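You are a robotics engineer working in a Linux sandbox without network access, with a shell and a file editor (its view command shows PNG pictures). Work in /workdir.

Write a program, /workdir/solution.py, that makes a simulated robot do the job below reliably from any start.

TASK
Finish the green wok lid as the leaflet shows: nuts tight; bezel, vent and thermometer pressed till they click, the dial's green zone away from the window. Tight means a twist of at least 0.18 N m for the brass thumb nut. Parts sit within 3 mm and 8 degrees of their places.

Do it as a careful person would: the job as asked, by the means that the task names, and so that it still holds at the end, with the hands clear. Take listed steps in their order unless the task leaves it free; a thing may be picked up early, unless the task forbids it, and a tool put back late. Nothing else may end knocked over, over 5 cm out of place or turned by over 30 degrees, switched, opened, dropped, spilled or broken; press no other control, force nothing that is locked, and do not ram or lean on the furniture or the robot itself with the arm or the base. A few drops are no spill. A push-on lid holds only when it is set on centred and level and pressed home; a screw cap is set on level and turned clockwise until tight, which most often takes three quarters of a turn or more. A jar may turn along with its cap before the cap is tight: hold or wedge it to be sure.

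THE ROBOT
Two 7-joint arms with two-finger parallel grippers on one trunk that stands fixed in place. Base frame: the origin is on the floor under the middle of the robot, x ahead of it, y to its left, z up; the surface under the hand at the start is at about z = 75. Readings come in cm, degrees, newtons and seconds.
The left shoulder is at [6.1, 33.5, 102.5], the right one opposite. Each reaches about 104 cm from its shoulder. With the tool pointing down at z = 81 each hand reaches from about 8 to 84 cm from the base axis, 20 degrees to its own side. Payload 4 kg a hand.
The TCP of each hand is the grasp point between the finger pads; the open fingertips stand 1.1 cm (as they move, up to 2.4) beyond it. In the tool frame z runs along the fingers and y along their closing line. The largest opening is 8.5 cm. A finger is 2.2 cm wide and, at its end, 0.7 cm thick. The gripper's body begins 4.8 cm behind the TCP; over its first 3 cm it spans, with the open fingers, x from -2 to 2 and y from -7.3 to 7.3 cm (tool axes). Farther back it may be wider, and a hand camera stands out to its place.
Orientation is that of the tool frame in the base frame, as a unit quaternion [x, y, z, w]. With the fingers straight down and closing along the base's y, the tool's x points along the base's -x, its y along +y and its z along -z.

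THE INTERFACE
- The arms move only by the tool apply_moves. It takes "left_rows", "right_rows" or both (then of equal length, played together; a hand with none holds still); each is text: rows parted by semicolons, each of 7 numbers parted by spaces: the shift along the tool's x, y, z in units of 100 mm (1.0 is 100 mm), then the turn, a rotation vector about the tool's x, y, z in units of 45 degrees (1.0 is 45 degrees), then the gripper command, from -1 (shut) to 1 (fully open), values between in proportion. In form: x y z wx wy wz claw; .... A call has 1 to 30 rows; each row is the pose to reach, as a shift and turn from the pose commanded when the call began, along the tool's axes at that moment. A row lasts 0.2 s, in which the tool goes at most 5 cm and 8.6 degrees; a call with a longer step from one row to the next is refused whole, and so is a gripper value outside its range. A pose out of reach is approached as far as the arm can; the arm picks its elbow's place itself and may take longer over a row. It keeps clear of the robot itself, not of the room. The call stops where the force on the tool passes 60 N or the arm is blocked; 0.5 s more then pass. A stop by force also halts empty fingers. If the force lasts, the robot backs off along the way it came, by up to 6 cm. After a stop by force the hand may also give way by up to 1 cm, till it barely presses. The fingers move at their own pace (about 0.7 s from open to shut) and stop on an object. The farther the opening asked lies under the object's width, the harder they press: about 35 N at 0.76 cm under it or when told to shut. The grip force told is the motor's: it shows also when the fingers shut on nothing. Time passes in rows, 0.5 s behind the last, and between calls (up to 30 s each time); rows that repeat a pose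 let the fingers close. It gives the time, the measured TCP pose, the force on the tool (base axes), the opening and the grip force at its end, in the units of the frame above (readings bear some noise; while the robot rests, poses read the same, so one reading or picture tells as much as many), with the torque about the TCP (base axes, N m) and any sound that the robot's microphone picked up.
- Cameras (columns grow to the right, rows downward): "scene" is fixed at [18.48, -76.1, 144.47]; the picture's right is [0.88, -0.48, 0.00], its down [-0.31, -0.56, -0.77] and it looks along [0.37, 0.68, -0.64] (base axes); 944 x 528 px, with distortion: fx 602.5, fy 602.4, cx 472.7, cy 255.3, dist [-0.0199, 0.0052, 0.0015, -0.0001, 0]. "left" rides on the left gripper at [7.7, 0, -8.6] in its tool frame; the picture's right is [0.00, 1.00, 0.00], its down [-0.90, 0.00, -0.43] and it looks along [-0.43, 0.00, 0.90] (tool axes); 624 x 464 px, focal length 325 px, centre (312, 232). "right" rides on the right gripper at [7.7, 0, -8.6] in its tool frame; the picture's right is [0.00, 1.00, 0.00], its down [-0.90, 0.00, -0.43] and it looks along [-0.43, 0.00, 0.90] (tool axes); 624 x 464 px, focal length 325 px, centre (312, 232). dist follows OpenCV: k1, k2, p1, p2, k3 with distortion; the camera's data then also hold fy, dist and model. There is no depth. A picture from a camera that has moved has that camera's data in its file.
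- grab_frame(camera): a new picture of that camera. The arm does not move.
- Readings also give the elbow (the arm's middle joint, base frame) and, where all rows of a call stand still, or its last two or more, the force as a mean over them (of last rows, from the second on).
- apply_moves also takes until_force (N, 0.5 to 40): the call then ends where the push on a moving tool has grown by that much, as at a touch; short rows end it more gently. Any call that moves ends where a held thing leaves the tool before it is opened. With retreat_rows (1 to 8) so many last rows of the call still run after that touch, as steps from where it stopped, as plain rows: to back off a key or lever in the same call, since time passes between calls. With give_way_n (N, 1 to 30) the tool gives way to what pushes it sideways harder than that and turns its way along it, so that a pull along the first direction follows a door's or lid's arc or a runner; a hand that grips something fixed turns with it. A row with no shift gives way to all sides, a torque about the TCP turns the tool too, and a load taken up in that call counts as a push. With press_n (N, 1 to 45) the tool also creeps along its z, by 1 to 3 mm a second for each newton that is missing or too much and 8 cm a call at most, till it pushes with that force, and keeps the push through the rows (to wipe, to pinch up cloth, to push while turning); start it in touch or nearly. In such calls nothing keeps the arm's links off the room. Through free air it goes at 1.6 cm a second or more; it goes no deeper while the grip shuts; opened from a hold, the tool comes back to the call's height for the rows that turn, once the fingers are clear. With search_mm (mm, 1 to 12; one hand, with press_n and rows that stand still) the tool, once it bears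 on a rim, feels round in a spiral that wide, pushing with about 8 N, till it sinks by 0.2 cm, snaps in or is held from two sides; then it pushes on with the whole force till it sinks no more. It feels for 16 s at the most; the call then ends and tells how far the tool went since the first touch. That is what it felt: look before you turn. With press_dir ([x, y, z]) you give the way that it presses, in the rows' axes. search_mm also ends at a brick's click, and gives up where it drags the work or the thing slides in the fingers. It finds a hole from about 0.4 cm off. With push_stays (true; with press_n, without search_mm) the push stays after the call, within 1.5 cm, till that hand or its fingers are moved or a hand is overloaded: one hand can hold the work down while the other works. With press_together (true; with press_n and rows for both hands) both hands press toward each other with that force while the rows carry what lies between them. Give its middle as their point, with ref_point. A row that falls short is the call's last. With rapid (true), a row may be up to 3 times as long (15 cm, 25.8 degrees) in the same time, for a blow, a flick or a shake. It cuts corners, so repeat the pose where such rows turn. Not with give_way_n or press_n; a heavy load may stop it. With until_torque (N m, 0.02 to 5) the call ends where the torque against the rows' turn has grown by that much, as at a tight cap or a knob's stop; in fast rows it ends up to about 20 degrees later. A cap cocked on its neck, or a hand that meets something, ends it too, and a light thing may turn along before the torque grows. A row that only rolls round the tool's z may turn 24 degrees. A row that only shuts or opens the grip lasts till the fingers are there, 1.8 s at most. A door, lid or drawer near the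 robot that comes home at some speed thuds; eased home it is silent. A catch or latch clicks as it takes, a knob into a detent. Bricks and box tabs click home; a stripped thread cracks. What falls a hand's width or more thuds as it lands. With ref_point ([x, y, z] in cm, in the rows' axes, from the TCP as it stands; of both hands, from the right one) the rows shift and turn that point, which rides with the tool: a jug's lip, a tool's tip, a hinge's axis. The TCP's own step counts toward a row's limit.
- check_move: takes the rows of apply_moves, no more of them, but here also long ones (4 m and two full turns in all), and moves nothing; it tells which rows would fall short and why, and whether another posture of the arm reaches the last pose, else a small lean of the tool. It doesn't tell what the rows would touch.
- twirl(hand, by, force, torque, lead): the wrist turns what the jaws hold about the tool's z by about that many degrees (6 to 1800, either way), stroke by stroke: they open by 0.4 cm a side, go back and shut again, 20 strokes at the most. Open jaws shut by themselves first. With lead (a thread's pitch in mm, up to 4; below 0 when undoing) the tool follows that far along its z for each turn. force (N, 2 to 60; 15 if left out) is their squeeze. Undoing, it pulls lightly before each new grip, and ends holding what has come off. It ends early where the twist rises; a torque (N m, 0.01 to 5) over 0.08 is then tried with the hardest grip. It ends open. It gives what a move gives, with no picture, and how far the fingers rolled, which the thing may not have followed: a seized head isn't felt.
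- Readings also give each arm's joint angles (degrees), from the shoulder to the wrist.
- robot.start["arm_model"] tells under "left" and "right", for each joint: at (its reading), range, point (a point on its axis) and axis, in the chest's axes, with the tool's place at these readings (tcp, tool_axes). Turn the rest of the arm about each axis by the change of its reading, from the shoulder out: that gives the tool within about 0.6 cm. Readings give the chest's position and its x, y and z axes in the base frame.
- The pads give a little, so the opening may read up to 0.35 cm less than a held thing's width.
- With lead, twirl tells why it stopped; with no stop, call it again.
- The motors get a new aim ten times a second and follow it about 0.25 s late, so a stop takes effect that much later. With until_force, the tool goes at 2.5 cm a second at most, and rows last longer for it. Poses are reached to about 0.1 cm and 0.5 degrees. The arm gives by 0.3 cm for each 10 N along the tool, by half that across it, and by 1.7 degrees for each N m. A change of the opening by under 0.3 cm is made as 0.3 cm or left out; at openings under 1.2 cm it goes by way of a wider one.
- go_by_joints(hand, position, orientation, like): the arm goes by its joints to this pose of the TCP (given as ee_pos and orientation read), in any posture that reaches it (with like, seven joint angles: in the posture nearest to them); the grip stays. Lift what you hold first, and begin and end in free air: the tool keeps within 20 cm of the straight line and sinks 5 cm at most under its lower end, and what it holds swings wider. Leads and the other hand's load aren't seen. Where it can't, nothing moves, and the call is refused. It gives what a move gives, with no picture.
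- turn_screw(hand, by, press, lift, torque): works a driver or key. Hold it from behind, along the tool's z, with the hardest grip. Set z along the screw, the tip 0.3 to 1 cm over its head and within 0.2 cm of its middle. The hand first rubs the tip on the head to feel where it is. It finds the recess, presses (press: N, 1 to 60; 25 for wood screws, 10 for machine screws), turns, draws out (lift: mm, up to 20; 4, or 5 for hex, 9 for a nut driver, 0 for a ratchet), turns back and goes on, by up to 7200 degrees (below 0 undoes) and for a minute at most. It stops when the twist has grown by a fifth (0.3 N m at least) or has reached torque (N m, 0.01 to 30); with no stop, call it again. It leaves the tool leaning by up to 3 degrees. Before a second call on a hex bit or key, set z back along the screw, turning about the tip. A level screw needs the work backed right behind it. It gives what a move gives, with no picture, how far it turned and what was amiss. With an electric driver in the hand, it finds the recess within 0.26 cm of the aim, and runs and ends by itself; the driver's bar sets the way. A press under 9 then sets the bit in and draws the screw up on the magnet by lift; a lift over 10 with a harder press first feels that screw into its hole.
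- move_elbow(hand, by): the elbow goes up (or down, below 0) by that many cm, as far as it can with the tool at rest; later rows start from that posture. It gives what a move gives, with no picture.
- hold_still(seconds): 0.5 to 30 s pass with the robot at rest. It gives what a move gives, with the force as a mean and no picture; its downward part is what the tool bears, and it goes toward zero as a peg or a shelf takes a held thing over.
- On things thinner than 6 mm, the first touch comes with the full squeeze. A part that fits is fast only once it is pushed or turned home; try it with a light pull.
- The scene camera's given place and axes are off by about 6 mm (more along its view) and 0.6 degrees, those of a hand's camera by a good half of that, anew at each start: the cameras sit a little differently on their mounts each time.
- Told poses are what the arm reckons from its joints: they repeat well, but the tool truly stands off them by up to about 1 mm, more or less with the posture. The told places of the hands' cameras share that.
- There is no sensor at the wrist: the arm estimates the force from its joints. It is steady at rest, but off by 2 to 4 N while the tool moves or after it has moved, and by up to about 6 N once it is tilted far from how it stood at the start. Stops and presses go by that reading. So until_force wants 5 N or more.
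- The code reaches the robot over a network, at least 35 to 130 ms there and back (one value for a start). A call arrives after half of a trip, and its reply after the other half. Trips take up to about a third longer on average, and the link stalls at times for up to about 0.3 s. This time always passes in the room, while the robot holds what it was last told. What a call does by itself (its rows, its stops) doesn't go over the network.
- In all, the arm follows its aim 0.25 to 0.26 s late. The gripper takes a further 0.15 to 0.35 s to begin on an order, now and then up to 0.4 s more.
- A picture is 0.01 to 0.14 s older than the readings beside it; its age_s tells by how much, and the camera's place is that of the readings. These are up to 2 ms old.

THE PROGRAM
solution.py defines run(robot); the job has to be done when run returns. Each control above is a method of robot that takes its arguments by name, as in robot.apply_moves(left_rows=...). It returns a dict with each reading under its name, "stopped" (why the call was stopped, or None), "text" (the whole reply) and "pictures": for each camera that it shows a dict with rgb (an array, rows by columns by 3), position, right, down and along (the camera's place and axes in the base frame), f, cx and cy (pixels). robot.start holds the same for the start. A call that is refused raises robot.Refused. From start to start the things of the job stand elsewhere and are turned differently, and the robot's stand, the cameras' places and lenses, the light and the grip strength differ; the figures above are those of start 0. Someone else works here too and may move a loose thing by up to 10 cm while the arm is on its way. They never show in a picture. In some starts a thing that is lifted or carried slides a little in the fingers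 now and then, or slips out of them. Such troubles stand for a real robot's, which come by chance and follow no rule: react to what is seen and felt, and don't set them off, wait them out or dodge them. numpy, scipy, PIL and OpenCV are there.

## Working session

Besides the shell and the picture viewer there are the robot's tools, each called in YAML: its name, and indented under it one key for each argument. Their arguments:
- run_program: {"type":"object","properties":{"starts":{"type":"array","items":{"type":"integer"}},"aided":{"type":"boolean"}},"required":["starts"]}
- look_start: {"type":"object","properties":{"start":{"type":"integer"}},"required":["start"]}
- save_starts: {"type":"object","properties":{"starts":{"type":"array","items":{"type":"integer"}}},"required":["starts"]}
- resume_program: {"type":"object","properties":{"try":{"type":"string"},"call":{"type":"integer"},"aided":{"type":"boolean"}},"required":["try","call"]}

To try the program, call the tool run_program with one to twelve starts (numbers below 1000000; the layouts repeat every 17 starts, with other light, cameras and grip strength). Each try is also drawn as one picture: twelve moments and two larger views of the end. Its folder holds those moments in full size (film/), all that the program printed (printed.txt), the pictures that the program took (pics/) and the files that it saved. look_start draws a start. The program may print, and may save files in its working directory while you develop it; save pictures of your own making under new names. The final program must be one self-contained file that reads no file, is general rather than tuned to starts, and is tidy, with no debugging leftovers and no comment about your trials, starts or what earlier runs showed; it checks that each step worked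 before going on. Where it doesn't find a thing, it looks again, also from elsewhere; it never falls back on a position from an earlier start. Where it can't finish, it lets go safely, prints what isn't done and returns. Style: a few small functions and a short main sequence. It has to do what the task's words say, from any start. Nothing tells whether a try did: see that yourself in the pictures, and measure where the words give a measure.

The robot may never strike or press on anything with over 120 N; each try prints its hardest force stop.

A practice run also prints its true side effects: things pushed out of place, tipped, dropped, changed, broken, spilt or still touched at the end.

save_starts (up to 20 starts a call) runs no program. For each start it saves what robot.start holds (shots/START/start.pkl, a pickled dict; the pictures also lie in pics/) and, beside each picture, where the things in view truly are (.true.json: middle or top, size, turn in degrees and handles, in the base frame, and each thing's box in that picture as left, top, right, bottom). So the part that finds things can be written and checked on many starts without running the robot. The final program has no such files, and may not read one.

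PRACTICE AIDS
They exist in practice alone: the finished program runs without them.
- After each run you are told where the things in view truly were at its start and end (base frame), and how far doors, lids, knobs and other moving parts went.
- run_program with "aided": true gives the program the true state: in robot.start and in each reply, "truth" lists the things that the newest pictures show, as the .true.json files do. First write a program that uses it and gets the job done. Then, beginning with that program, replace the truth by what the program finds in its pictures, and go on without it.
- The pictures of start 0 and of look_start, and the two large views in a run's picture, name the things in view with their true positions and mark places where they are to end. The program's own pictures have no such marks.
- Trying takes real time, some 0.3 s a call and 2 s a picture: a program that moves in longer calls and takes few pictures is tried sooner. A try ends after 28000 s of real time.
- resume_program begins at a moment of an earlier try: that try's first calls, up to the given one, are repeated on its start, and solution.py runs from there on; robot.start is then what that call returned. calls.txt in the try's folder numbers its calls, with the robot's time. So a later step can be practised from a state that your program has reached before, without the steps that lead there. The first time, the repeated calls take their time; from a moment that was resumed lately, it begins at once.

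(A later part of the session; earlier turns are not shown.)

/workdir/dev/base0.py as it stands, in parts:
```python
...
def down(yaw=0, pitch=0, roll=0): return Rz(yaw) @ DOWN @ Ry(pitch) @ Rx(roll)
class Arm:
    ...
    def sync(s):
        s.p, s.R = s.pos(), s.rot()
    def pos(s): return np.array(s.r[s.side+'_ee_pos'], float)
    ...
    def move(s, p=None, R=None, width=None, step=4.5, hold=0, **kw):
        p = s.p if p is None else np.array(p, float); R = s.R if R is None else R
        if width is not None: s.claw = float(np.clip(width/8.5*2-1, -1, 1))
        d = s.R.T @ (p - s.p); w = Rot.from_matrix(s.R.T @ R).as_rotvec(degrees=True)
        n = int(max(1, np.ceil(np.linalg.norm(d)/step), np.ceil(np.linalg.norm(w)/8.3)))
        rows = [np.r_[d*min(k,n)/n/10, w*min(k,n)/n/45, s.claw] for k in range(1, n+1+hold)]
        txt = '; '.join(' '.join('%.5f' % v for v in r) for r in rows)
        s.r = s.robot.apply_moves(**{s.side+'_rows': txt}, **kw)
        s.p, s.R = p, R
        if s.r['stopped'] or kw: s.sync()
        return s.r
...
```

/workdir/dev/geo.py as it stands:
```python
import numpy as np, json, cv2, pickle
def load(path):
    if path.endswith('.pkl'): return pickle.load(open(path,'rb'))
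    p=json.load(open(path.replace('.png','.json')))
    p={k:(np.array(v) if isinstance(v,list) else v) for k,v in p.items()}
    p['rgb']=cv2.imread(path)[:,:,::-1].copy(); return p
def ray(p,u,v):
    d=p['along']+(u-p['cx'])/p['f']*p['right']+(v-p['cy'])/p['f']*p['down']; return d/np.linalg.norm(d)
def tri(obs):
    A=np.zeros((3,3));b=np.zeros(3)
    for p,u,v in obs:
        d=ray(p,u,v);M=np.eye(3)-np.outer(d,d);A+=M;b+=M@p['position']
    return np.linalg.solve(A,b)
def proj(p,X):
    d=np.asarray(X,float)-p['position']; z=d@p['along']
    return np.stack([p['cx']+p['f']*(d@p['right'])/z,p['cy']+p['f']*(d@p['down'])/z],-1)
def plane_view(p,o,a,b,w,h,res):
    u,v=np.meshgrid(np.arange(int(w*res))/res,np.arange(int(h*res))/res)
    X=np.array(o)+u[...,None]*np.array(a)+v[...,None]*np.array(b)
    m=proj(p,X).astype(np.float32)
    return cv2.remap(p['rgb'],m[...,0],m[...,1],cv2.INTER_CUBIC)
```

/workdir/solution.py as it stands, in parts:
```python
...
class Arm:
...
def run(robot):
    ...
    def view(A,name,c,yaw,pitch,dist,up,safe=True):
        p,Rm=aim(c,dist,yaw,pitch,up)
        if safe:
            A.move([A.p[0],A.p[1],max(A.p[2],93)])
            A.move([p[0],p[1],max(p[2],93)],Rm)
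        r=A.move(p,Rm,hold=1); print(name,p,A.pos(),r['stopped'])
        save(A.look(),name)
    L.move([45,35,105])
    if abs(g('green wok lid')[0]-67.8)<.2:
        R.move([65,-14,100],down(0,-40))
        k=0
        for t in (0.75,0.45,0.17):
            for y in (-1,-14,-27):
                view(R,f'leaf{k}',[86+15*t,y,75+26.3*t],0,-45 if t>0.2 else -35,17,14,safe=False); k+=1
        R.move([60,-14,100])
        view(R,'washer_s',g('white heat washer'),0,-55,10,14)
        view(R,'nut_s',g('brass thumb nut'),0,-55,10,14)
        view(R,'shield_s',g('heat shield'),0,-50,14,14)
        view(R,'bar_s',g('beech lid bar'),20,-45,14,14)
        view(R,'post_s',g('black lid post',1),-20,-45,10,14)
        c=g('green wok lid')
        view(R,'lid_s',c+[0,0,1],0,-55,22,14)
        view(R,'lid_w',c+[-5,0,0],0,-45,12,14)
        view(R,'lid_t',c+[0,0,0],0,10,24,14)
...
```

run_program:
  starts: [0,13]
  aided: true

```text
start 0: the program ran to its end; ended at 111 s after 82 calls; force stops 0; side effects: none; picture: runs/003_start0/film.png
truly, at the start (base frame, cm): green wok lid middle [67.8, -6.0, 80.5], turned -88.0 degrees; orange window seal middle [57.8, 23.8, 77.0], turned -87.0 degrees; window pane middle [65.9, 23.3, 77.0], turned -90.0 degrees; heat shield middle [75.8, -31.5, 76.3], turned -90.0 degrees; beech lid bar middle [62.8, -36.2, 75.8], turned 125.0 degrees; white heat washer middle [52.8, -27.4, 75.4], turned 1.0 degrees; black lid post middle [42.7, -25.4, 76.4], turned 10.0 degrees; white heat washer middle [49.8, -3.5, 75.4], turned -142.0 degrees; black lid post middle [47.7, -43.6, 76.4], turned 78.0 degrees; window bezel middle [63.9, 33.5, 75.6], turned 136.0 degrees; black vent grommet middle [86.7, 28.9, 75.7],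 turned 127.0 degrees; red steam valve middle [60.6, 7.8, 76.0], turned 119.0 degrees; lid thermometer middle [45.1, 8.2, 76.8], turned -43.0 degrees; brass thumb nut middle [53.6, -39.9, 75.7], turned 85.0 degrees; brass thumb nut middle [70.3, -24.7, 75.7], turned 132.0 degrees
truly, at the end (base frame, cm): green wok lid middle [67.8, -6.0, 80.5], turned -88.0 degrees; orange window seal middle [57.8, 23.8, 77.0], turned -87.0 degrees; window pane middle [65.9, 23.3, 77.0], turned -90.0 degrees; heat shield middle [75.8, -31.5, 76.3], turned -90.0 degrees; beech lid bar middle [62.8, -36.2, 75.8], turned 125.0 degrees; white heat washer middle [52.8, -27.4, 75.4], turned 1.0 degrees; black lid post middle [42.7, -25.4, 76.4], turned 10.0 degrees; white heat washer middle [49.8, -3.5, 75.4], turned -142.0 degrees; black lid post middle [47.7, -43.6, 76.4], turned 78.0 degrees; window bezel middle [63.9, 33.5, 75.6], turned 136.0 degrees; black vent grommet middle [86.7, 28.9, 75.7], turned 127.0 degrees; red steam valve middle [60.6, 7.8, 76.0], turned 119.0 degrees; brass thumb nut middle [53.6, -39.9, 75.7], turned 85.0 degrees; brass thumb nut middle [70.3, -24.7, 75.7], turned 132.0 degrees; green long grip middle [70.8, 44.4, 78.1], turned -90.0 degrees; green grip end middle [63.3, 44.4, 76.5], turned -90.0 degrees
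leaf0 [ 94.604  -1.    103.482] [ 90.78  -2.64 102.96] None
leaf1 [ 94.604 -14.    103.482] [ 90.74 -15.71 102.98] None
leaf2 [ 94.604 -27.    103.482] [ 90.84 -28.78 102.96] None
leaf3 [90.104 -1.    95.592] [86.25 -2.64 95.15] None
leaf4 [ 90.104 -14.     95.592] [ 86.31 -15.66  95.17] None
leaf5 [ 90.104 -27.     95.592] [ 86.28 -28.64  95.06] None
leaf6 [87.464 -1.    88.555] [83.6  -2.76 88.12] None
leaf7 [ 87.464 -14.     88.555] [ 83.58 -15.63  88.1 ] None
leaf8 [ 87.464 -27.     88.555] [ 83.56 -28.68  88.08] None
washer_s [ 55.092 -27.4    80.769] [ 51.74 -27.85  93.12] None
nut_s [ 55.892 -39.9    81.069] [ 52.53 -40.42  93.31] None
shield_s [ 75.036 -31.5    83.36 ] [ 71.75 -31.95  94.85] None
bar_s [ 62.663 -36.25   82.899] [ 59.42 -36.84  94.95] None
post_s [ 50.697 -44.691  81.289] [ 47.42 -45.15  93.76] None
lid_s [59.088 -6.    91.661] [ 56.2   -6.55 103.81] None
lid_w [64.322 -6.    86.494] [61.16 -6.46 98.45] None
lid_t [73.277 -6.    94.689] [ 64.8   -6.61 105.45] None
thermo_s [46.856  6.727 82.169] [47.02  6.68 89.41] None
valve_s [62.073  6.044 81.369] [62.21  5.91 88.55] None
seal_s [60.092 23.8   82.369] [60.3  23.78 89.52] None
pane_s [67.668 21.193 82.149] [67.88 21.09 89.33] None
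bezel_s [66.192 33.5   80.969] [66.42 33.48 88.26] None
grom_s [88.992 28.9   81.069] [89.23 28.8  88.28] None
board_t [69.528 19.    88.19 ] [73.69 20.52 95.36] None

start 13: the program ran to its end; ended at 29 s after 22 calls; force stops 0; side effects: none; picture: runs/003_start13/film.png
truly, at the start (base frame, cm): green wok lid middle [60.3, -6.0, 80.5], turned -90.0 degrees; orange window seal middle [53.1, 23.3, 77.0], turned -90.0 degrees; window pane middle [60.9, 23.3, 77.0], turned -90.0 degrees; heat shield middle [70.8, -31.5, 76.3], turned -90.0 degrees; beech lid bar middle [62.0, -34.9, 75.8], turned -107.0 degrees; white heat washer middle [52.2, -33.3, 75.4], turned -151.0 degrees; black lid post middle [38.8, -4.1, 76.4], turned -93.0 degrees; white heat washer middle [76.7, -24.1, 75.4], turned 136.0 degrees; black lid post middle [54.1, -45.6, 76.4], turned 175.0 degrees; window bezel middle [46.9, 14.7, 76.1], turned -103.0 degrees; black vent grommet middle [58.7, 10.5, 76.1], turned 174.0 degrees; red steam valve middle [58.4, 17.8, 76.8], turned -136.0 degrees; lid thermometer middle [38.2, 14.6, 76.8], turned -64.0 degrees; brass thumb nut middle [41.7, -23.5, 75.7], turned 179.0 degrees; brass thumb nut middle [55.1, -26.5, 75.7], turned -124.0 degrees; eye nut middle [51.3, 44.4, 77.0], turned -90.0 degrees
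truly, at the end (base frame, cm): green wok lid middle [60.3, -6.0, 80.5], turned -90.0 degrees; orange window seal middle [53.1, 23.3, 77.0], turned -90.0 degrees; window pane middle [60.9, 23.3, 77.0], turned -90.0 degrees; heat shield middle [70.8, -31.5, 76.3], turned -90.0 degrees; beech lid bar middle [62.0, -34.9, 75.8], turned -107.0 degrees; white heat washer middle [52.2, -33.3, 75.4], turned -151.0 degrees; black lid post middle [38.8, -4.1, 76.4], turned -93.0 degrees; white heat washer middle [76.7, -24.1, 75.4], turned 136.0 degrees; black lid post middle [54.1, -45.6, 76.4], turned 175.0 degrees; window bezel middle [46.9, 14.7, 76.1], turned -103.0 degrees; red steam valve middle [58.4, 17.8, 76.8], turned -136.0 degrees; lid thermometer middle [38.2, 14.6, 76.8], turned -64.0 degrees; brass thumb nut middle [41.7, -23.5, 75.7], turned 179.0 degrees; brass thumb nut middle [55.1, -26.5, 75.7], turned -124.0 degrees; eye nut middle [51.3, 44.4, 77.0], turned -90.0 degrees; green grip end middle [58.3, 44.4, 76.5], turned -90.0 degrees
grom_s [60.214  8.696 81.542] [60.26  8.71 81.6 ] None
grom_t [58.7    5.384 80.243] [62.22  2.64 81.4 ] None
valve_s [59.546 15.815 82.169] [59.61 15.82 82.25] None
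bezel_s [47.225 12.856 81.726] [47.19 12.89 81.73] None
thermo_t [43.958 14.6   79.991] [43.89 14.63 80.  ] None
```

```bash
cd /workdir; python3 - <<'E'
import sys; sys.path.insert(0,'dev')
from geo import *
b=np.array([-15,0,-26.3]);b/=np.linalg.norm(b)
rows=[]
for j in range(3):
    row=[]
    for i in range(3):
        p=load(f'runs/003_start0/leaf{j*3+i}.pkl')
        o=np.array([101,6.9-14.2*i,101.3])+b*(2.6+9*j)
        row.append(plane_view(p,o,[0,-1,0],b,14.2,9,36))
    rows.append(np.hstack(row))
cv2.imwrite('v/a.png',np.vstack(rows)[:,:,::-1])
E
```

```text
(no output)
```

View /workdir/v/a.png

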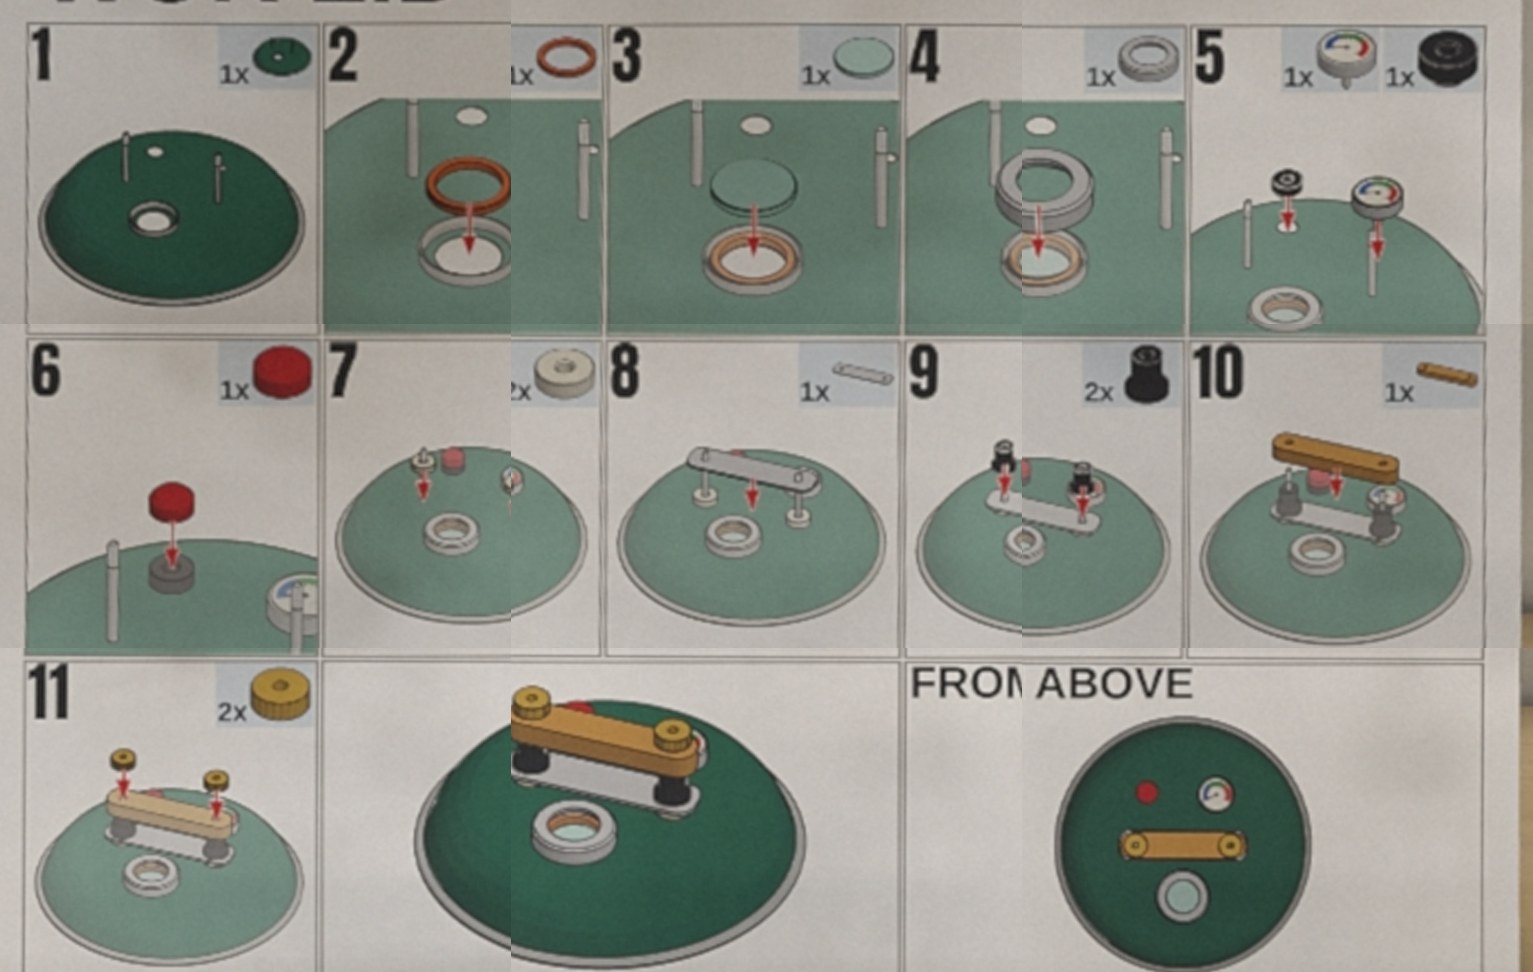

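```bash
cd /workdir; python3 - <<'E'
s=open('dev/base0.py').read()
s=s.replace("if s.r['stopped'] or kw: s.sync()","if s.r['stopped'] or kw or np.linalg.norm(s.pos()-p)>0.4:\n            print('SYNC', p, s.pos(), s.r['stopped'], s.r['text'].split('time:')[0]); s.sync()")
open('dev/base0.py','w').write(s)
old=open('solution.py').read(); run=old[old.index('def run'):]
a=run.index("        R.move([65,-14,100]"); b=run.index("        view(R,'washer_s'")
run=run[:a]+"        R.move([65,-22,100],down(0,-40)); view(R,'leaf',[87.8,-24,78.2],0,-30,14,8,safe=False)\n        R.move([60,-14,100])\n"+run[b:]
open('solution.py','w').write(s+run)
E
```

```text
(no output)
```

run_program:
  starts: [0]
  aided: true

```text
start 0: the program ran to its end; ended at 83 s after 66 calls; force stops 0; side effects: none; picture: runs/004_start0/film.png
truly, at the start (base frame, cm): green wok lid middle [67.8, -6.0, 80.5], turned -88.0 degrees; orange window seal middle [57.8, 23.8, 77.0], turned -87.0 degrees; window pane middle [65.9, 23.3, 77.0], turned -90.0 degrees; heat shield middle [75.8, -31.5, 76.3], turned -90.0 degrees; beech lid bar middle [62.8, -36.2, 75.8], turned 125.0 degrees; white heat washer middle [52.8, -27.4, 75.4], turned 1.0 degrees; black lid post middle [42.7, -25.4, 76.4], turned 10.0 degrees; white heat washer middle [49.8, -3.5, 75.4], turned -142.0 degrees; black lid post middle [47.7, -43.6, 76.4], turned 78.0 degrees; window bezel middle [63.9, 33.5, 75.6], turned 136.0 degrees; black vent grommet middle [86.7, 28.9, 75.7], turned 127.0 degrees; red steam valve middle [60.6, 7.8, 76.0], turned 119.0 degrees; lid thermometer middle [45.1, 8.2, 76.8], turned -43.0 degrees; brass thumb nut middle [53.6, -39.9, 75.7], turned 85.0 degrees; brass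 thumb nut middle [70.3, -24.7, 75.7], turned 132.0 degrees
truly, at the end (base frame, cm): green wok lid middle [67.8, -6.0, 80.5], turned -88.0 degrees; orange window seal middle [57.8, 23.8, 77.0], turned -87.0 degrees; window pane middle [65.9, 23.3, 77.0], turned -90.0 degrees; heat shield middle [75.8, -31.5, 76.3], turned -90.0 degrees; beech lid bar middle [62.8, -36.2, 75.8], turned 125.0 degrees; white heat washer middle [52.8, -27.4, 75.4], turned 1.0 degrees; black lid post middle [42.7, -25.4, 76.4], turned 10.0 degrees; white heat washer middle [49.8, -3.5, 75.4], turned -142.0 degrees; black lid post middle [47.7, -43.6, 76.4], turned 78.0 degrees; window bezel middle [63.9, 33.5, 75.6], turned 136.0 degrees; black vent grommet middle [86.7, 28.9, 75.7], turned 127.0 degrees; red steam valve middle [60.6, 7.8, 76.0], turned 119.0 degrees; brass thumb nut middle [53.6, -39.9, 75.7], turned 85.0 degrees; brass thumb nut middle [70.3, -24.7, 75.7], turned 132.0 degrees; wok lid leaflet middle [94.9, -14.2, 88.3], turned -90.0 degrees
leaf [ 88.451 -24.     84.069] [ 88.46 -24.01  84.04] None
washer_s [ 55.092 -27.4    80.769] [ 55.15 -27.37  80.69] None
nut_s [ 55.892 -39.9    81.069] [ 55.9  -39.91  81.01] None
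shield_s [ 75.036 -31.5    83.36 ] [ 74.99 -31.47  83.28] None
bar_s [ 62.663 -36.25   82.899] [ 62.64 -36.22  82.84] None
post_s [ 50.697 -44.691  81.289] [ 50.71 -44.68  81.29] None
lid_s [59.088 -6.    91.661] [59.13 -6.09 91.59] None
lid_w [64.322 -6.    86.494] [64.35 -6.   86.57] None
SYNC [73.277 -6.    94.689] [71.35 -6.05 94.26] None 
SYNC [73.277 -6.    94.689] [71.3  -6.11 94.33] None 
lid_t [73.277 -6.    94.689] [71.3  -6.11 94.33] None
SYNC [46.856  6.727 82.169] [47.08  6.67 89.37] None 
thermo_s [46.856  6.727 82.169] [47.08  6.67 89.37] None
valve_s [62.073  6.044 81.369] [62.02  6.04 81.39] None
seal_s [60.092 23.8   82.369] [60.08 23.79 82.39] None
pane_s [67.668 21.193 82.149] [67.66 21.13 82.24] None
bezel_s [66.192 33.5   80.969] [66.19 33.5  81.09] None
grom_s [88.992 28.9   81.069] [88.98 28.83 81.19] None
board_t [69.528 19.    88.19 ] [69.49 19.01 88.29] None
```

```bash
cd /workdir; cat >> dev/geo.py <<'E'
def sheet(ims,n,path='v/a.png'):
    h=max(i.shape[0] for i in ims); w=max(i.shape[1] for i in ims)
    ims=[cv2.copyMakeBorder(i,0,h-i.shape[0],0,w-i.shape[1],cv2.BORDER_CONSTANT) for i in ims]
    while len(ims)%n: ims.append(ims[0]*0)
    cv2.imwrite(path,np.vstack([np.hstack(ims[i:i+n]) for i in range(0,len(ims),n)])[:,:,::-1])
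def gam(im,g=0.7): return (255*(im/255.)**g).astype(np.uint8)
E
python3 - <<'E'
import sys; sys.path.insert(0,'dev')
from geo import *
ims=[]
for n in ['4_start0/washer_s','4_start0/nut_s','4_start0/post_s','4_start0/thermo_s','4_start0/valve_s','4_start0/seal_s','4_start0/pane_s','4_start0/bezel_s','4_start0/grom_s','3_start13/grom_s','3_start13/valve_s','3_start13/bezel_s']:
    im=cv2.rotate(load(f'runs/00{n}.pkl')['rgb'],cv2.ROTATE_180)
    c=im[313-75:313+75,312-110:312+110]
    if 'thermo' in n: c=im[463-150:463,312-110:312+110]
    ims.append(gam(cv2.resize(c,None,fx=2,fy=2,interpolation=cv2.INTER_CUBIC)))
sheet(ims,4)
ims=[cv2.rotate(load(f'runs/00{n}.pkl')['rgb'],cv2.ROTATE_180)[100:] for n in ['4_start0/leaf','4_start0/shield_s','4_start0/lid_s','4_start0/lid_w','4_start0/lid_t','4_start0/board_t']]
sheet(ims,3,'v/b.png')
E
```

```text
(no output)
```

View /workdir/v/a.png

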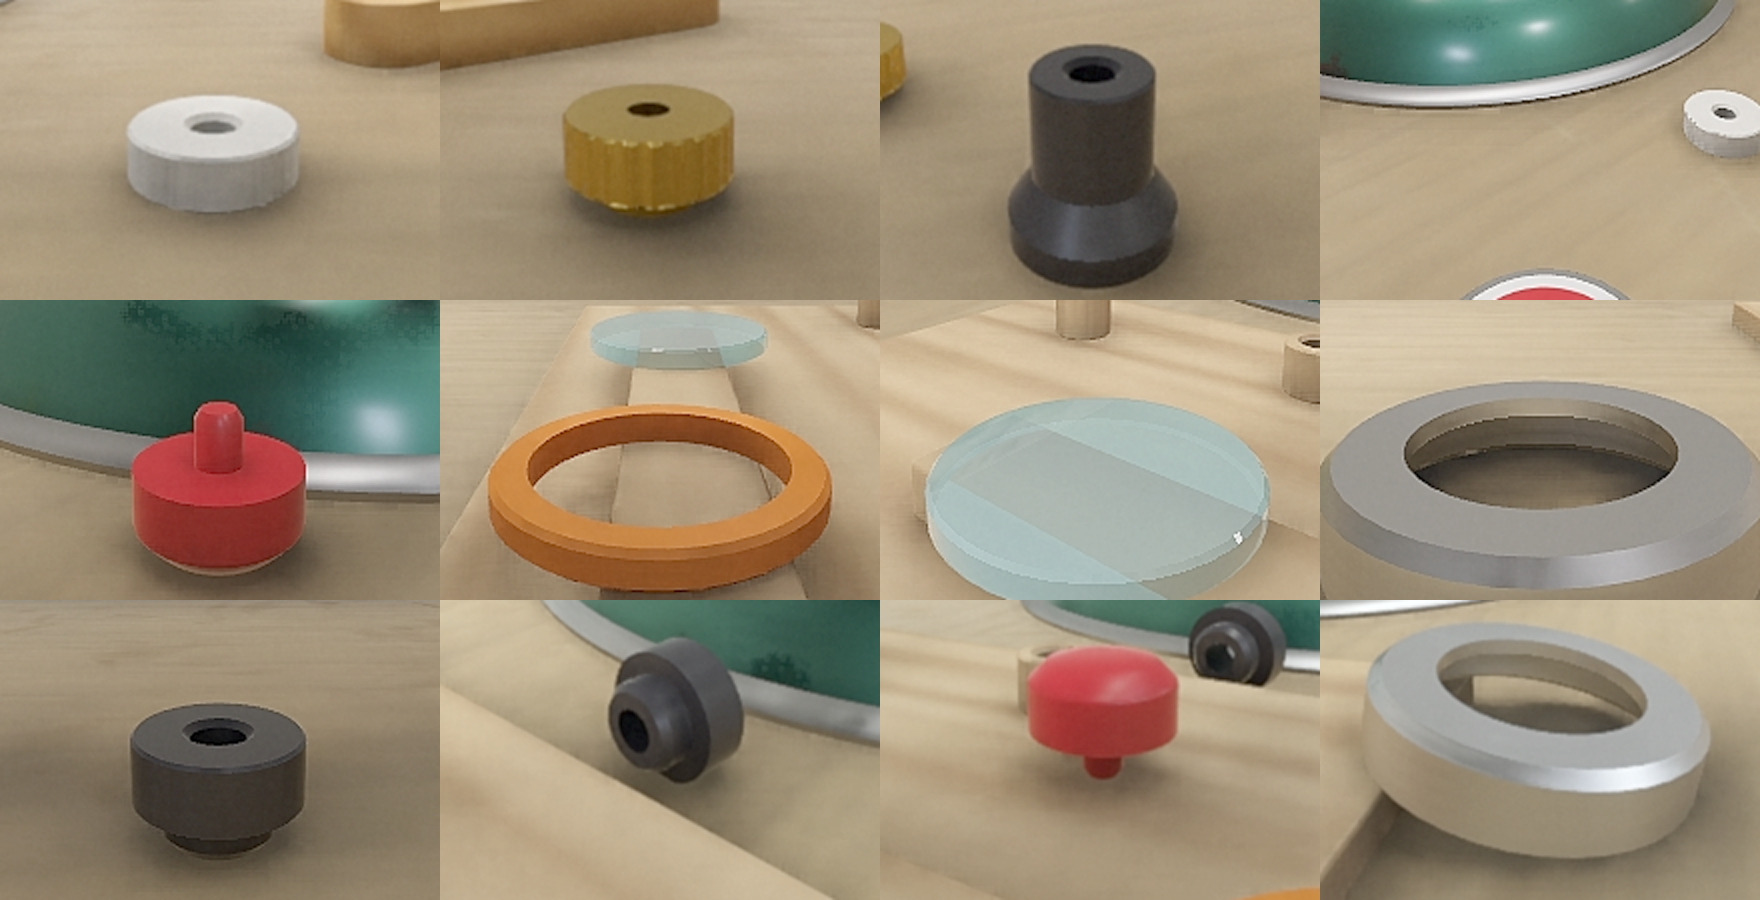

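View /workdir/v/b.png

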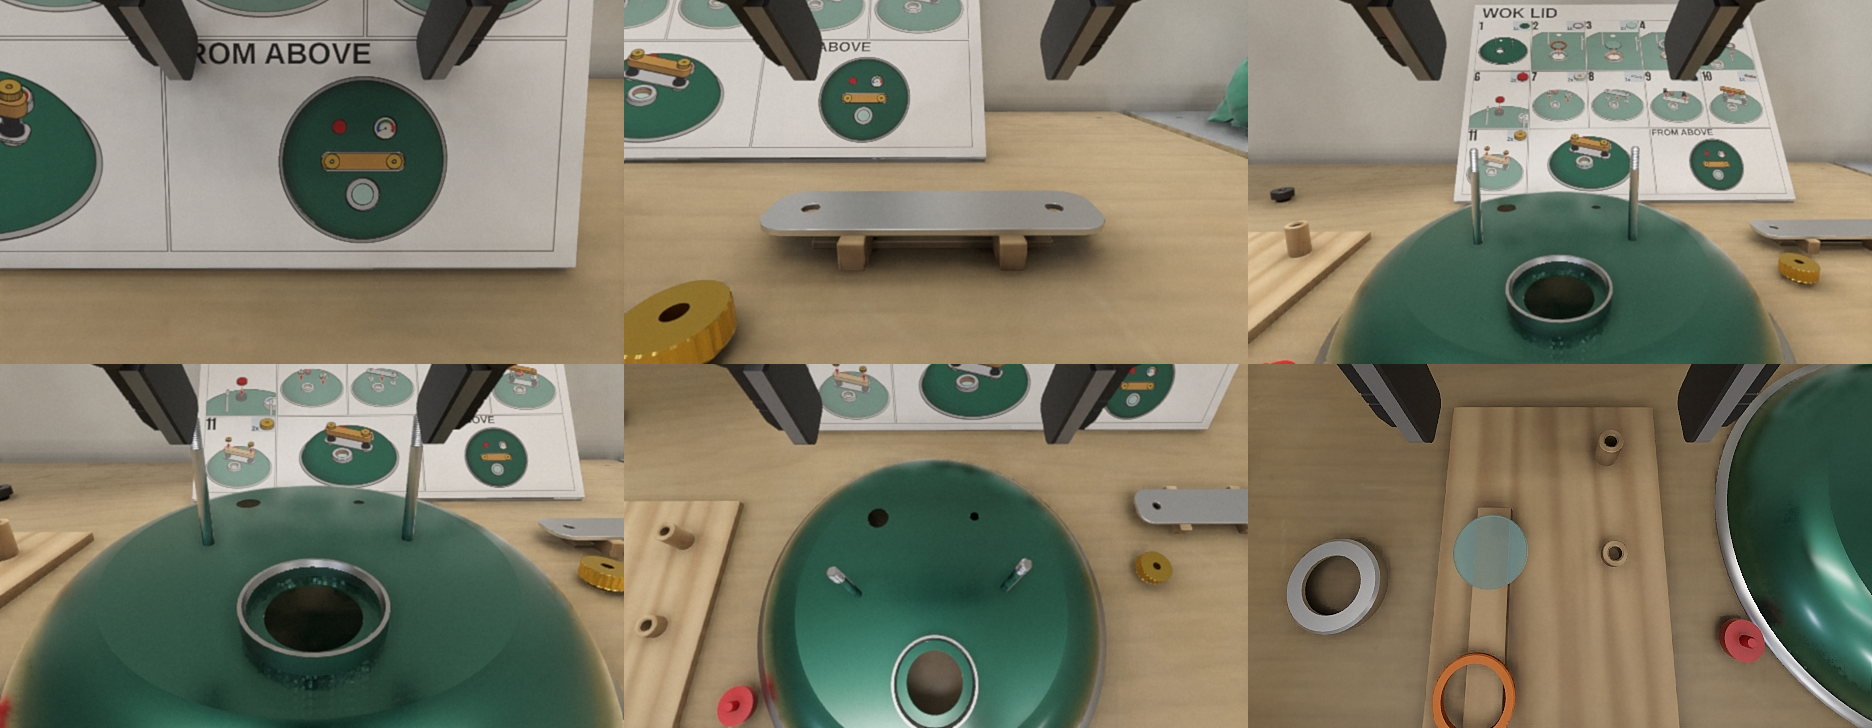

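```bash
cd /workdir; cat > dev/base1.py <<'E'
import numpy as np, cv2, time, pickle
from scipy.spatial.transform import Rotation as Rot
np.set_printoptions(precision=3, suppress=True, linewidth=150)
DOWN = np.diag([-1., 1., -1.])
def Rz(d): return Rot.from_euler('z', d, degrees=True).as_matrix()
def Ry(d): return Rot.from_euler('y', d, degrees=True).as_matrix()
def down(yaw=0, pitch=0): return Rz(yaw) @ DOWN @ Ry(pitch)
def yaw_of(R): return np.degrees(np.arctan2(-R[0,1], R[1,1]))
class Arm:
    def __init__(s, robot, side):
        s.robot, s.side = robot, side
        s.sg = 1 if side=='left' else -1
        s.S = np.array([6.05, 33.3*s.sg, 102.5])
        s.r = robot.start; s.claw = 1.0
    @property
    def p(s): return np.array(s.r[s.side+'_ee_pos'], float)
    @property
    def R(s): return Rot.from_quat(s.r[s.side+'_orientation']).as_matrix()
    def force(s): return np.array(s.r[s.side+'_contact_force'], float)
    def opening(s): return s.r[s.side+'_opening']
    def q(s): return s.r[s.side+'_joint angles']
    def az(s,p,R):
        w=p-30.95*R[:,2]-s.S
        return np.degrees(np.arctan2(w[1],w[0])), np.linalg.norm(w)
    def unwrap(s,p,R,j7=0):
        mid=s.az(p,R)[0]+s.sg*(180-j7)
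        return mid+(yaw_of(R)-mid+180)%360-180
    def move(s, p=None, R=None, width=None, step=4.5, hold=0, **kw):
        p0,R0=s.p,s.R
        p = p0 if p is None else np.array(p, float); R = R0 if R is None else R
        if width is not None: s.claw = float(np.clip(width/8.5*2-1, -1, 1))
        y0=s.unwrap(p0,R0,s.q()[6]); y1=s.unwrap(p,R)
        if abs((y1-y0+180)%360-180)<5: y1=y0+(y1-y0+180)%360-180
        T0=Rz(-y0)@R0; w=Rot.from_matrix(T0.T@Rz(-y1)@R).as_rotvec()
        n = int(max(1, np.ceil(np.linalg.norm(p-p0)/step), np.ceil(np.hypot(y1-y0,np.degrees(np.linalg.norm(w)))/8.2)))
        ts=[min(k/n,1) for k in range(1,n+1+hold)]
        P=[(p0+(p-p0)*t, Rz(y0+(y1-y0)*t)@T0@Rot.from_rotvec(w*t).as_matrix()) for t in ts]
        for i in range(0,len(P),30):
            if i: p0,R0=s.p,s.R
            rows=[np.r_[R0.T@(a-p0)/10, Rot.from_matrix(R0.T@b).as_rotvec(degrees=True)/45, s.claw] for a,b in P[i:i+30]]
            s.r = s.robot.apply_moves(**{s.side+'_rows': '; '.join(' '.join('%.5f' % v for v in r) for r in rows)}, **kw)
            if s.r['stopped']: print('STOP',s.r['stopped']); break
            if np.linalg.norm(s.p-P[i:i+30][-1][0])>.5 and not kw: print('SHORT',p,s.p,s.q(),s.az(p,R),s.r['text'].split('time:')[0]); break
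        return s.r
    def look(s):
        s.r = s.robot.grab_frame(camera=s.side) | {k:v for k,v in s.r.items() if k.startswith(s.side)}
        pic=dict(s.r['pictures'][s.side]); pic['p']=s.p; pic['R']=s.R; pic['w']=s.opening(); pic['side']=s.side
        return pic
CAMP=np.array([7.7,0,-8.6]); CAMA=np.array([-0.43,0,0.903])
def aim(target, dist, yaw, pitch, up=0):
    R=down(yaw,pitch)
    return np.array(target)-R@(CAMP+dist*(Ry(up)@CAMA)), R
def save(pic,name): pickle.dump(pic,open(name+'.pkl','wb'))
E
cat dev/base1.py > solution.py; cat >> solution.py <<'E'
def run(robot):
    t0=time.time()
    L, R = Arm(robot,'left'), Arm(robot,'right')
    T=robot.start['truth']
    g=lambda n,i=0: np.array([t for t in T if t['name']==n][i]['centre'])
    print(robot.grab_frame(camera='left').keys())
    c=g('green wok lid')-[0,0,1]
    L.move([40,45,100],down(90))
    for A in (R,L):
        az=A.az(c,DOWN)[0]; k=0
        for rel,pitch,dist in [(40,-20,24),(90,0,24),(130,20,24),(180,-5,24),(180,20,24),(180,40,24),(180,20,34),(230,20,24),(270,0,24),(320,-20,24)]:
            p,Rm=aim(c,dist,az+A.sg*rel,pitch,12)
            p[2]=max(p[2],90)
            if A.az(p,Rm)[1]>73: print('skip',rel,pitch); continue
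            A.move(p,Rm,hold=2); print(A.side,rel,pitch,p,A.p-p,A.q(),A.az(p,Rm)[1],A.r['time'])
            save(A.look(),f'lid_{A.side}{k}'); k+=1
        if A is R: spot=[36,-36,90]
        else: spot=[36,30,90]
        A.move(np.add(spot,[0,0,5]),down(180*A.sg)); A.move(spot,down(180*A.sg))
        for w in (8.5,6,4.6,3.4,2.4,0):
            A.move([spot[0],spot[1],79],down(180),width=w,hold=5)
            save(A.look(),f'fing_{A.side}{w}')
            A.move([spot[0],spot[1],75],step=0.2,until_force=8); a=(A.p[2],A.force()[2])
            A.move(hold=3); print('touch',w,A.opening(),a,A.p[2],A.force(), A.r['time'])
        print(A.r['text'])
        A.move([spot[0],spot[1],85],down(180),width=8.5,hold=2)
        for d in ([.05,0,0],[.05,0,0],[-.1,0,0],[0,.1,0],[0,-.03,0],[0,0,-.1],[0,0,.1],[.3,.3,0],[0,0,-4],[0,0,4]):
            p=A.p; A.move(p+d,down(180)); a=A.p-p; A.r=robot.hold_still(seconds=1); print(d,a,A.p-p,A.force())
        A.move([36,45*A.sg,100],down(90*A.sg))
    print(time.time()-t0)
E
```

```text
(no output)
```

run_program:
  starts: [3,7]
  aided: true

```text
start 3: the program ran to its end; ended at 184 s after 130 calls; force stops 0; side effects: none; picture: runs/005_start3/film.png
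truly, at the start (base frame, cm): green wok lid middle [69.6, -7.7, 80.5], turned -89.0 degrees; orange window seal middle [63.1, 23.3, 77.0], turned -90.0 degrees; window pane middle [70.9, 23.3, 77.0], turned -90.0 degrees; heat shield middle [80.8, -31.5, 76.3], turned -90.0 degrees; beech lid bar middle [75.2, -35.0, 75.8], turned -83.0 degrees; white heat washer middle [50.5, -2.1, 75.4], turned -153.0 degrees; black lid post middle [49.5, -17.5, 76.4], turned -24.0 degrees; white heat washer middle [62.4, -36.6, 75.4], turned -2.0 degrees; black lid post middle [48.6, -25.4, 76.4], turned -51.0 degrees; window bezel middle [61.4, 31.6, 75.6], turned -110.0 degrees; black vent grommet middle [79.3, 31.1, 75.7], turned 37.0 degrees; red steam valve middle [72.8, 15.9, 76.8], turned -76.0 degrees; lid thermometer middle [43.3, 3.4, 76.8], turned -150.0 degrees; brass thumb nut middle [63.4, -49.4, 75.7], turned 170.0 degrees; brass thumb nut middle [69.1, -29.5, 75.7], turned 28.0 degrees; eye nut middle [61.3, 44.4, 77.0], turned -90.0 degrees
truly, at the end (base frame, cm): green wok lid middle [69.6, -7.7, 80.5], turned -89.0 degrees; orange window seal middle [63.1, 23.3, 77.0], turned -90.0 degrees; window pane middle [70.9, 23.3, 77.0], turned -90.0 degrees; heat shield middle [80.8, -31.5, 76.3], turned -90.0 degrees; beech lid bar middle [75.2, -35.0, 75.8], turned -83.0 degrees; white heat washer middle [50.5, -2.1, 75.4], turned -153.0 degrees; black lid post middle [49.5, -17.5, 76.4], turned -24.0 degrees; white heat washer middle [62.4, -36.6, 75.4], turned -2.0 degrees; black lid post middle [48.6, -25.4, 76.4], turned -51.0 degrees; window bezel middle [61.4, 31.6, 75.6], turned -110.0 degrees; black vent grommet middle [79.3, 31.1, 75.7], turned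 37.0 degrees; red steam valve middle [72.8, 15.9, 76.8], turned -76.0 degrees; lid thermometer middle [43.3, 3.4, 76.8], turned -150.0 degrees; brass thumb nut middle [63.4, -49.4, 75.7], turned 170.0 degrees; brass thumb nut middle [69.1, -29.5, 75.7], turned 28.0 degrees; eye nut middle [61.3, 44.4, 77.0], turned -90.0 degrees
stopped in row 12 (left hand): the force on the tool changed by as much as was asked; the commanded pose now lies on the row's line, as far along as the tool got
touch 4.6 4.64 (np.float64(77.15), np.float64(1.0)) 77.15 [-0.4  0.   0.5] 138.8
STOP stopped in row 12 (left hand): the force on the tool changed by as much as was asked; the commanded pose now lies on the row's line, as far along as the tool got
touch 3.4 3.44 (np.float64(77.29), np.float64(0.5)) 77.29 [-0.6  1.2 -0.1] 145.0
STOP stopped in row 11 (left hand): the force on the tool changed by as much as was asked; the commanded pose now lies on the row's line, as far along as the tool got
touch 2.4 2.44 (np.float64(77.38), np.float64(1.2)) 77.38 [-0.1  1.6  0.8] 150.8
STOP stopped in row 10 (left hand): the force on the tool changed by as much as was asked; the commanded pose now lies on the row's line, as far along as the tool got
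touch 0 0.0 (np.float64(77.37), np.float64(1.3)) 77.37 [0.8 0.9 1.1] 156.6
time: 156.6
left_ee_pos: [36.0, 29.93, 77.37]
left_orientation: [1.0, -0.001, 0.0, 0.0]
left_contact_force: [0.8, 0.9, 1.1]
left_mean force: [0.74, 0.92, 1.17]
left_torque: [-0.35, 0.32, -0.14]
left_opening: 0.0
left_grasp_force: 25.3
left_joint angles: [28.3, 33.3, 30.5, 134.2, -45.8, 22.8, 41.5]
left_elbow: [26.91, 22.5, 137.5]
right_ee_pos: [35.98, -45.01, 99.99]
right_orientation: [0.706, 0.708, 0.0, -0.001]
right_contact_force: [-0.8, 0.3, 0.0]
right_mean force: [-0.78, 0.26, -0.02]
right_torque: [-0.03, -0.11, -0.15]
right_opening: 8.52
right_grasp_force: 0.1
right_joint angles: [-42.5, 6.4, -22.5, 109.3, 2.6, 64.8, 109.1]
right_elbow: [8.91, -36.38, 144.29]
left joints allow a turn about the tool's z of: [250.0, -250.0]
chest position: [0.0, -0.01, 102.51]
chest axes: [[1.0, 0.0, 0.0], [0.0, 1.0, 0.0], [0.0, 0.0, 1.0]]
[0.05, 0, 0] [-0.05  0.02 -0.02] [ 0.02  0.   -0.03] [-0.4  0.  -0.3]
[0.05, 0, 0] [ 0.03 -0.01  0.01] [0.05 0.   0.03] [-0.7  0.3 -1. ]
[-0.1, 0, 0] [-0.11  0.03 -0.01] [-0.1   0.03 -0.01] [ 0.6  0.2 -1.1]
[0, 0.1, 0] [0.04 0.12 0.  ] [0.03 0.11 0.  ] [ 0.   0.1 -0.9]
[0, -0.03, 0] [0. 0. 0.] [0. 0. 0.] [ 0.   0.  -0.8]
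[0, 0, -0.1] [-0.05 -0.13 -0.06] [-0.04 -0.11 -0.07] [ 1.   0.5 -0.4]
[0, 0, 0.1] [0.03 0.02 0.1 ] [0.03 0.02 0.1 ] [ 1.  -0.1 -1.3]
[0.3, 0.3, 0] [ 0.3   0.33 -0.01] [ 0.28  0.33 -0.01] [-0.3 -0.1  0.9]
[0, 0, -4] [-0.05  0.08 -3.99] [-0.05  0.06 -3.98] [ 1.1 -0.8  0.9]
[0, 0, 4] [-0.04 -0.06  3.99] [-0.01 -0.05  3.97] [ 0.6  0.6 -0.8]
247.63923740386963

start 7: the program ran to its end; ended at 189 s after 138 calls; force stops 0; side effects: none; picture: runs/005_start7/film.png
truly, at the start (base frame, cm): green wok lid middle [49.2, 0.8, 80.5], turned 92.0 degrees; orange window seal middle [58.1, 33.3, 77.0], turned -90.0 degrees; window pane middle [65.2, 33.1, 77.0], turned -96.0 degrees; heat shield middle [75.3, -21.5, 76.3], turned -91.0 degrees; beech lid bar middle [68.1, -19.6, 75.8], turned -93.0 degrees; white heat washer middle [54.9, -23.9, 75.4], turned -50.0 degrees; black lid post middle [58.6, -34.4, 76.4], turned 71.0 degrees; white heat washer middle [82.6, -26.4, 75.4], turned 77.0 degrees; black lid post middle [76.0, 3.0, 76.4], turned -25.0 degrees; window bezel middle [77.7, 29.7, 76.2], turned 145.0 degrees; black vent grommet middle [61.8, 41.1, 75.7], turned 67.0 degrees; red steam valve middle [77.2, 19.8, 76.0], turned 32.0 degrees; lid thermometer middle [68.7, 8.7, 76.8], turned -66.0 degrees; brass thumb nut middle [62.9, -23.4, 75.7], turned 74.0 degrees; brass thumb nut middle [66.5, -1.9, 75.7], turned 78.0 degrees
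truly, at the end (base frame, cm): green wok lid middle [49.2, 0.8, 80.5], turned 92.0 degrees; orange window seal middle [58.1, 33.3, 77.0], turned -90.0 degrees; window pane middle [65.2, 33.1, 77.0], turned -96.0 degrees; heat shield middle [75.3, -21.5, 76.3], turned -91.0 degrees; beech lid bar middle [68.1, -19.6, 75.8], turned -93.0 degrees; black lid post middle [58.6, -34.4, 76.4], turned 71.0 degrees; white heat washer middle [82.6, -26.4, 75.4], turned 77.0 degrees; black lid post middle [76.0, 3.0, 76.4], turned -25.0 degrees; window bezel middle [77.7, 29.7, 76.2], turned 145.0 degrees; black vent grommet middle [61.8, 41.1, 75.7], turned 67.0 degrees; red steam valve middle [77.2, 19.8, 76.0], turned 32.0 degrees; lid thermometer middle [68.7, 8.7, 76.8], turned -66.0 degrees; brass thumb nut middle [66.5, -1.9, 75.7], turned 78.0 degrees; eye nut middle [56.3, 54.4, 77.0], turned -90.0 degrees; green grip end middle [63.3, 54.4, 76.5], turned -90.0 degrees; black grip end middle [63.3, 61.2, 76.5], turned -90.0 degrees
d in row 12 (left hand): the force on the tool changed by as much as was asked; the commanded pose now lies on the row's line, as far along as the tool got
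touch 4.6 4.63 (np.float64(77.14), np.float64(0.1)) 77.15 [ 1.6  1.4 -0.1] 144.1
STOP stopped in row 12 (left hand): the force on the tool changed by as much as was asked; the commanded pose now lies on the row's line, as far along as the tool got
touch 3.4 3.43 (np.float64(77.31), np.float64(-1.1)) 77.31 [ 0.6  0.3 -1.5] 150.2
STOP stopped in row 10 (left hand): the force on the tool changed by as much as was asked; the commanded pose now lies on the row's line, as far along as the tool got
touch 2.4 2.45 (np.float64(77.39), np.float64(0.2)) 77.39 [ 0.9 -0.1 -0.1] 156.0
STOP stopped in row 11 (left hand): the force on the tool changed by as much as was asked; the commanded pose now lies on the row's line, as far along as the tool got
touch 0 0.0 (np.float64(77.39), np.float64(0.5)) 77.39 [0.3 0.6 0.3] 161.9
time: 161.9
left_ee_pos: [36.03, 30.05, 77.39]
left_orientation: [1.0, -0.003, -0.001, 0.001]
left_contact_force: [0.3, 0.6, 0.3]
left_mean force: [0.59, 0.54, 0.29]
left_torque: [-0.22, -0.12, 0.07]
left_opening: 0.0
left_grasp_force: 24.9
left_joint angles: [17.2, 31.3, 15.8, 133.7, -27.5, 18.0, 23.1]
left_elbow: [27.2, 27.02, 138.3]
right_ee_pos: [35.92, -45.02, 100.01]
right_orientation: [0.709, 0.705, 0.001, 0.003]
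right_contact_force: [-2.1, -0.4, 0.3]
right_mean force: [-2.16, -0.42, 0.23]
right_torque: [0.19, -0.12, -0.02]
right_opening: 8.52
right_grasp_force: 0.0
right_joint angles: [-14.6, 4.8, 8.2, 110.5, -0.7, 64.4, 112.7]
right_elbow: [9.29, -34.4, 144.4]
left joints allow a turn about the tool's z of: [250.0, -250.0]
chest position: [0.0, 0.0, 102.48]
chest axes: [[1.0, 0.0, 0.0], [0.0, 1.0, 0.0], [0.0, 0.0, 1.0]]
[0.05, 0, 0] [ 0.09  0.01 -0.02] [ 0.05 -0.02 -0.01] [ 1.   1.  -0.4]
[0.05, 0, 0] [0.08 0.03 0.  ] [0.09 0.02 0.02] [ 0.3  0.6 -1. ]
[-0.1, 0, 0] [-0.09 -0.04  0.01] [-0.1  -0.04  0.  ] [ 0.5  0.9 -0.8]
[0, 0.1, 0] [-0.05  0.09  0.03] [-0.05  0.1   0.03] [-0.9  0.7 -1.4]
[0, -0.03, 0] [0. 0. 0.] [0.01 0.   0.  ] [-0.8  0.6 -1.2]
[0, 0, -0.1] [ 0.03  0.   -0.13] [ 0.04 -0.01 -0.11] [ 0.9  1.6 -0.8]
[0, 0, 0.1] [ 0.   -0.02  0.11] [-0.01 -0.01  0.09] [ 0.4  0.  -1.9]
[0.3, 0.3, 0] [0.29 0.33 0.03] [0.33 0.32 0.04] [ 1.7 -0.7 -0.8]
[0, 0, -4] [-0.05  0.   -4.04] [-0.05  0.   -4.  ] [ 1.8  1.4 -0.3]
[0, 0, 4] [-0.01  0.    3.93] [0.01 0.01 3.9 ] [1.2 0.8 0. ]
256.7997682094574
```

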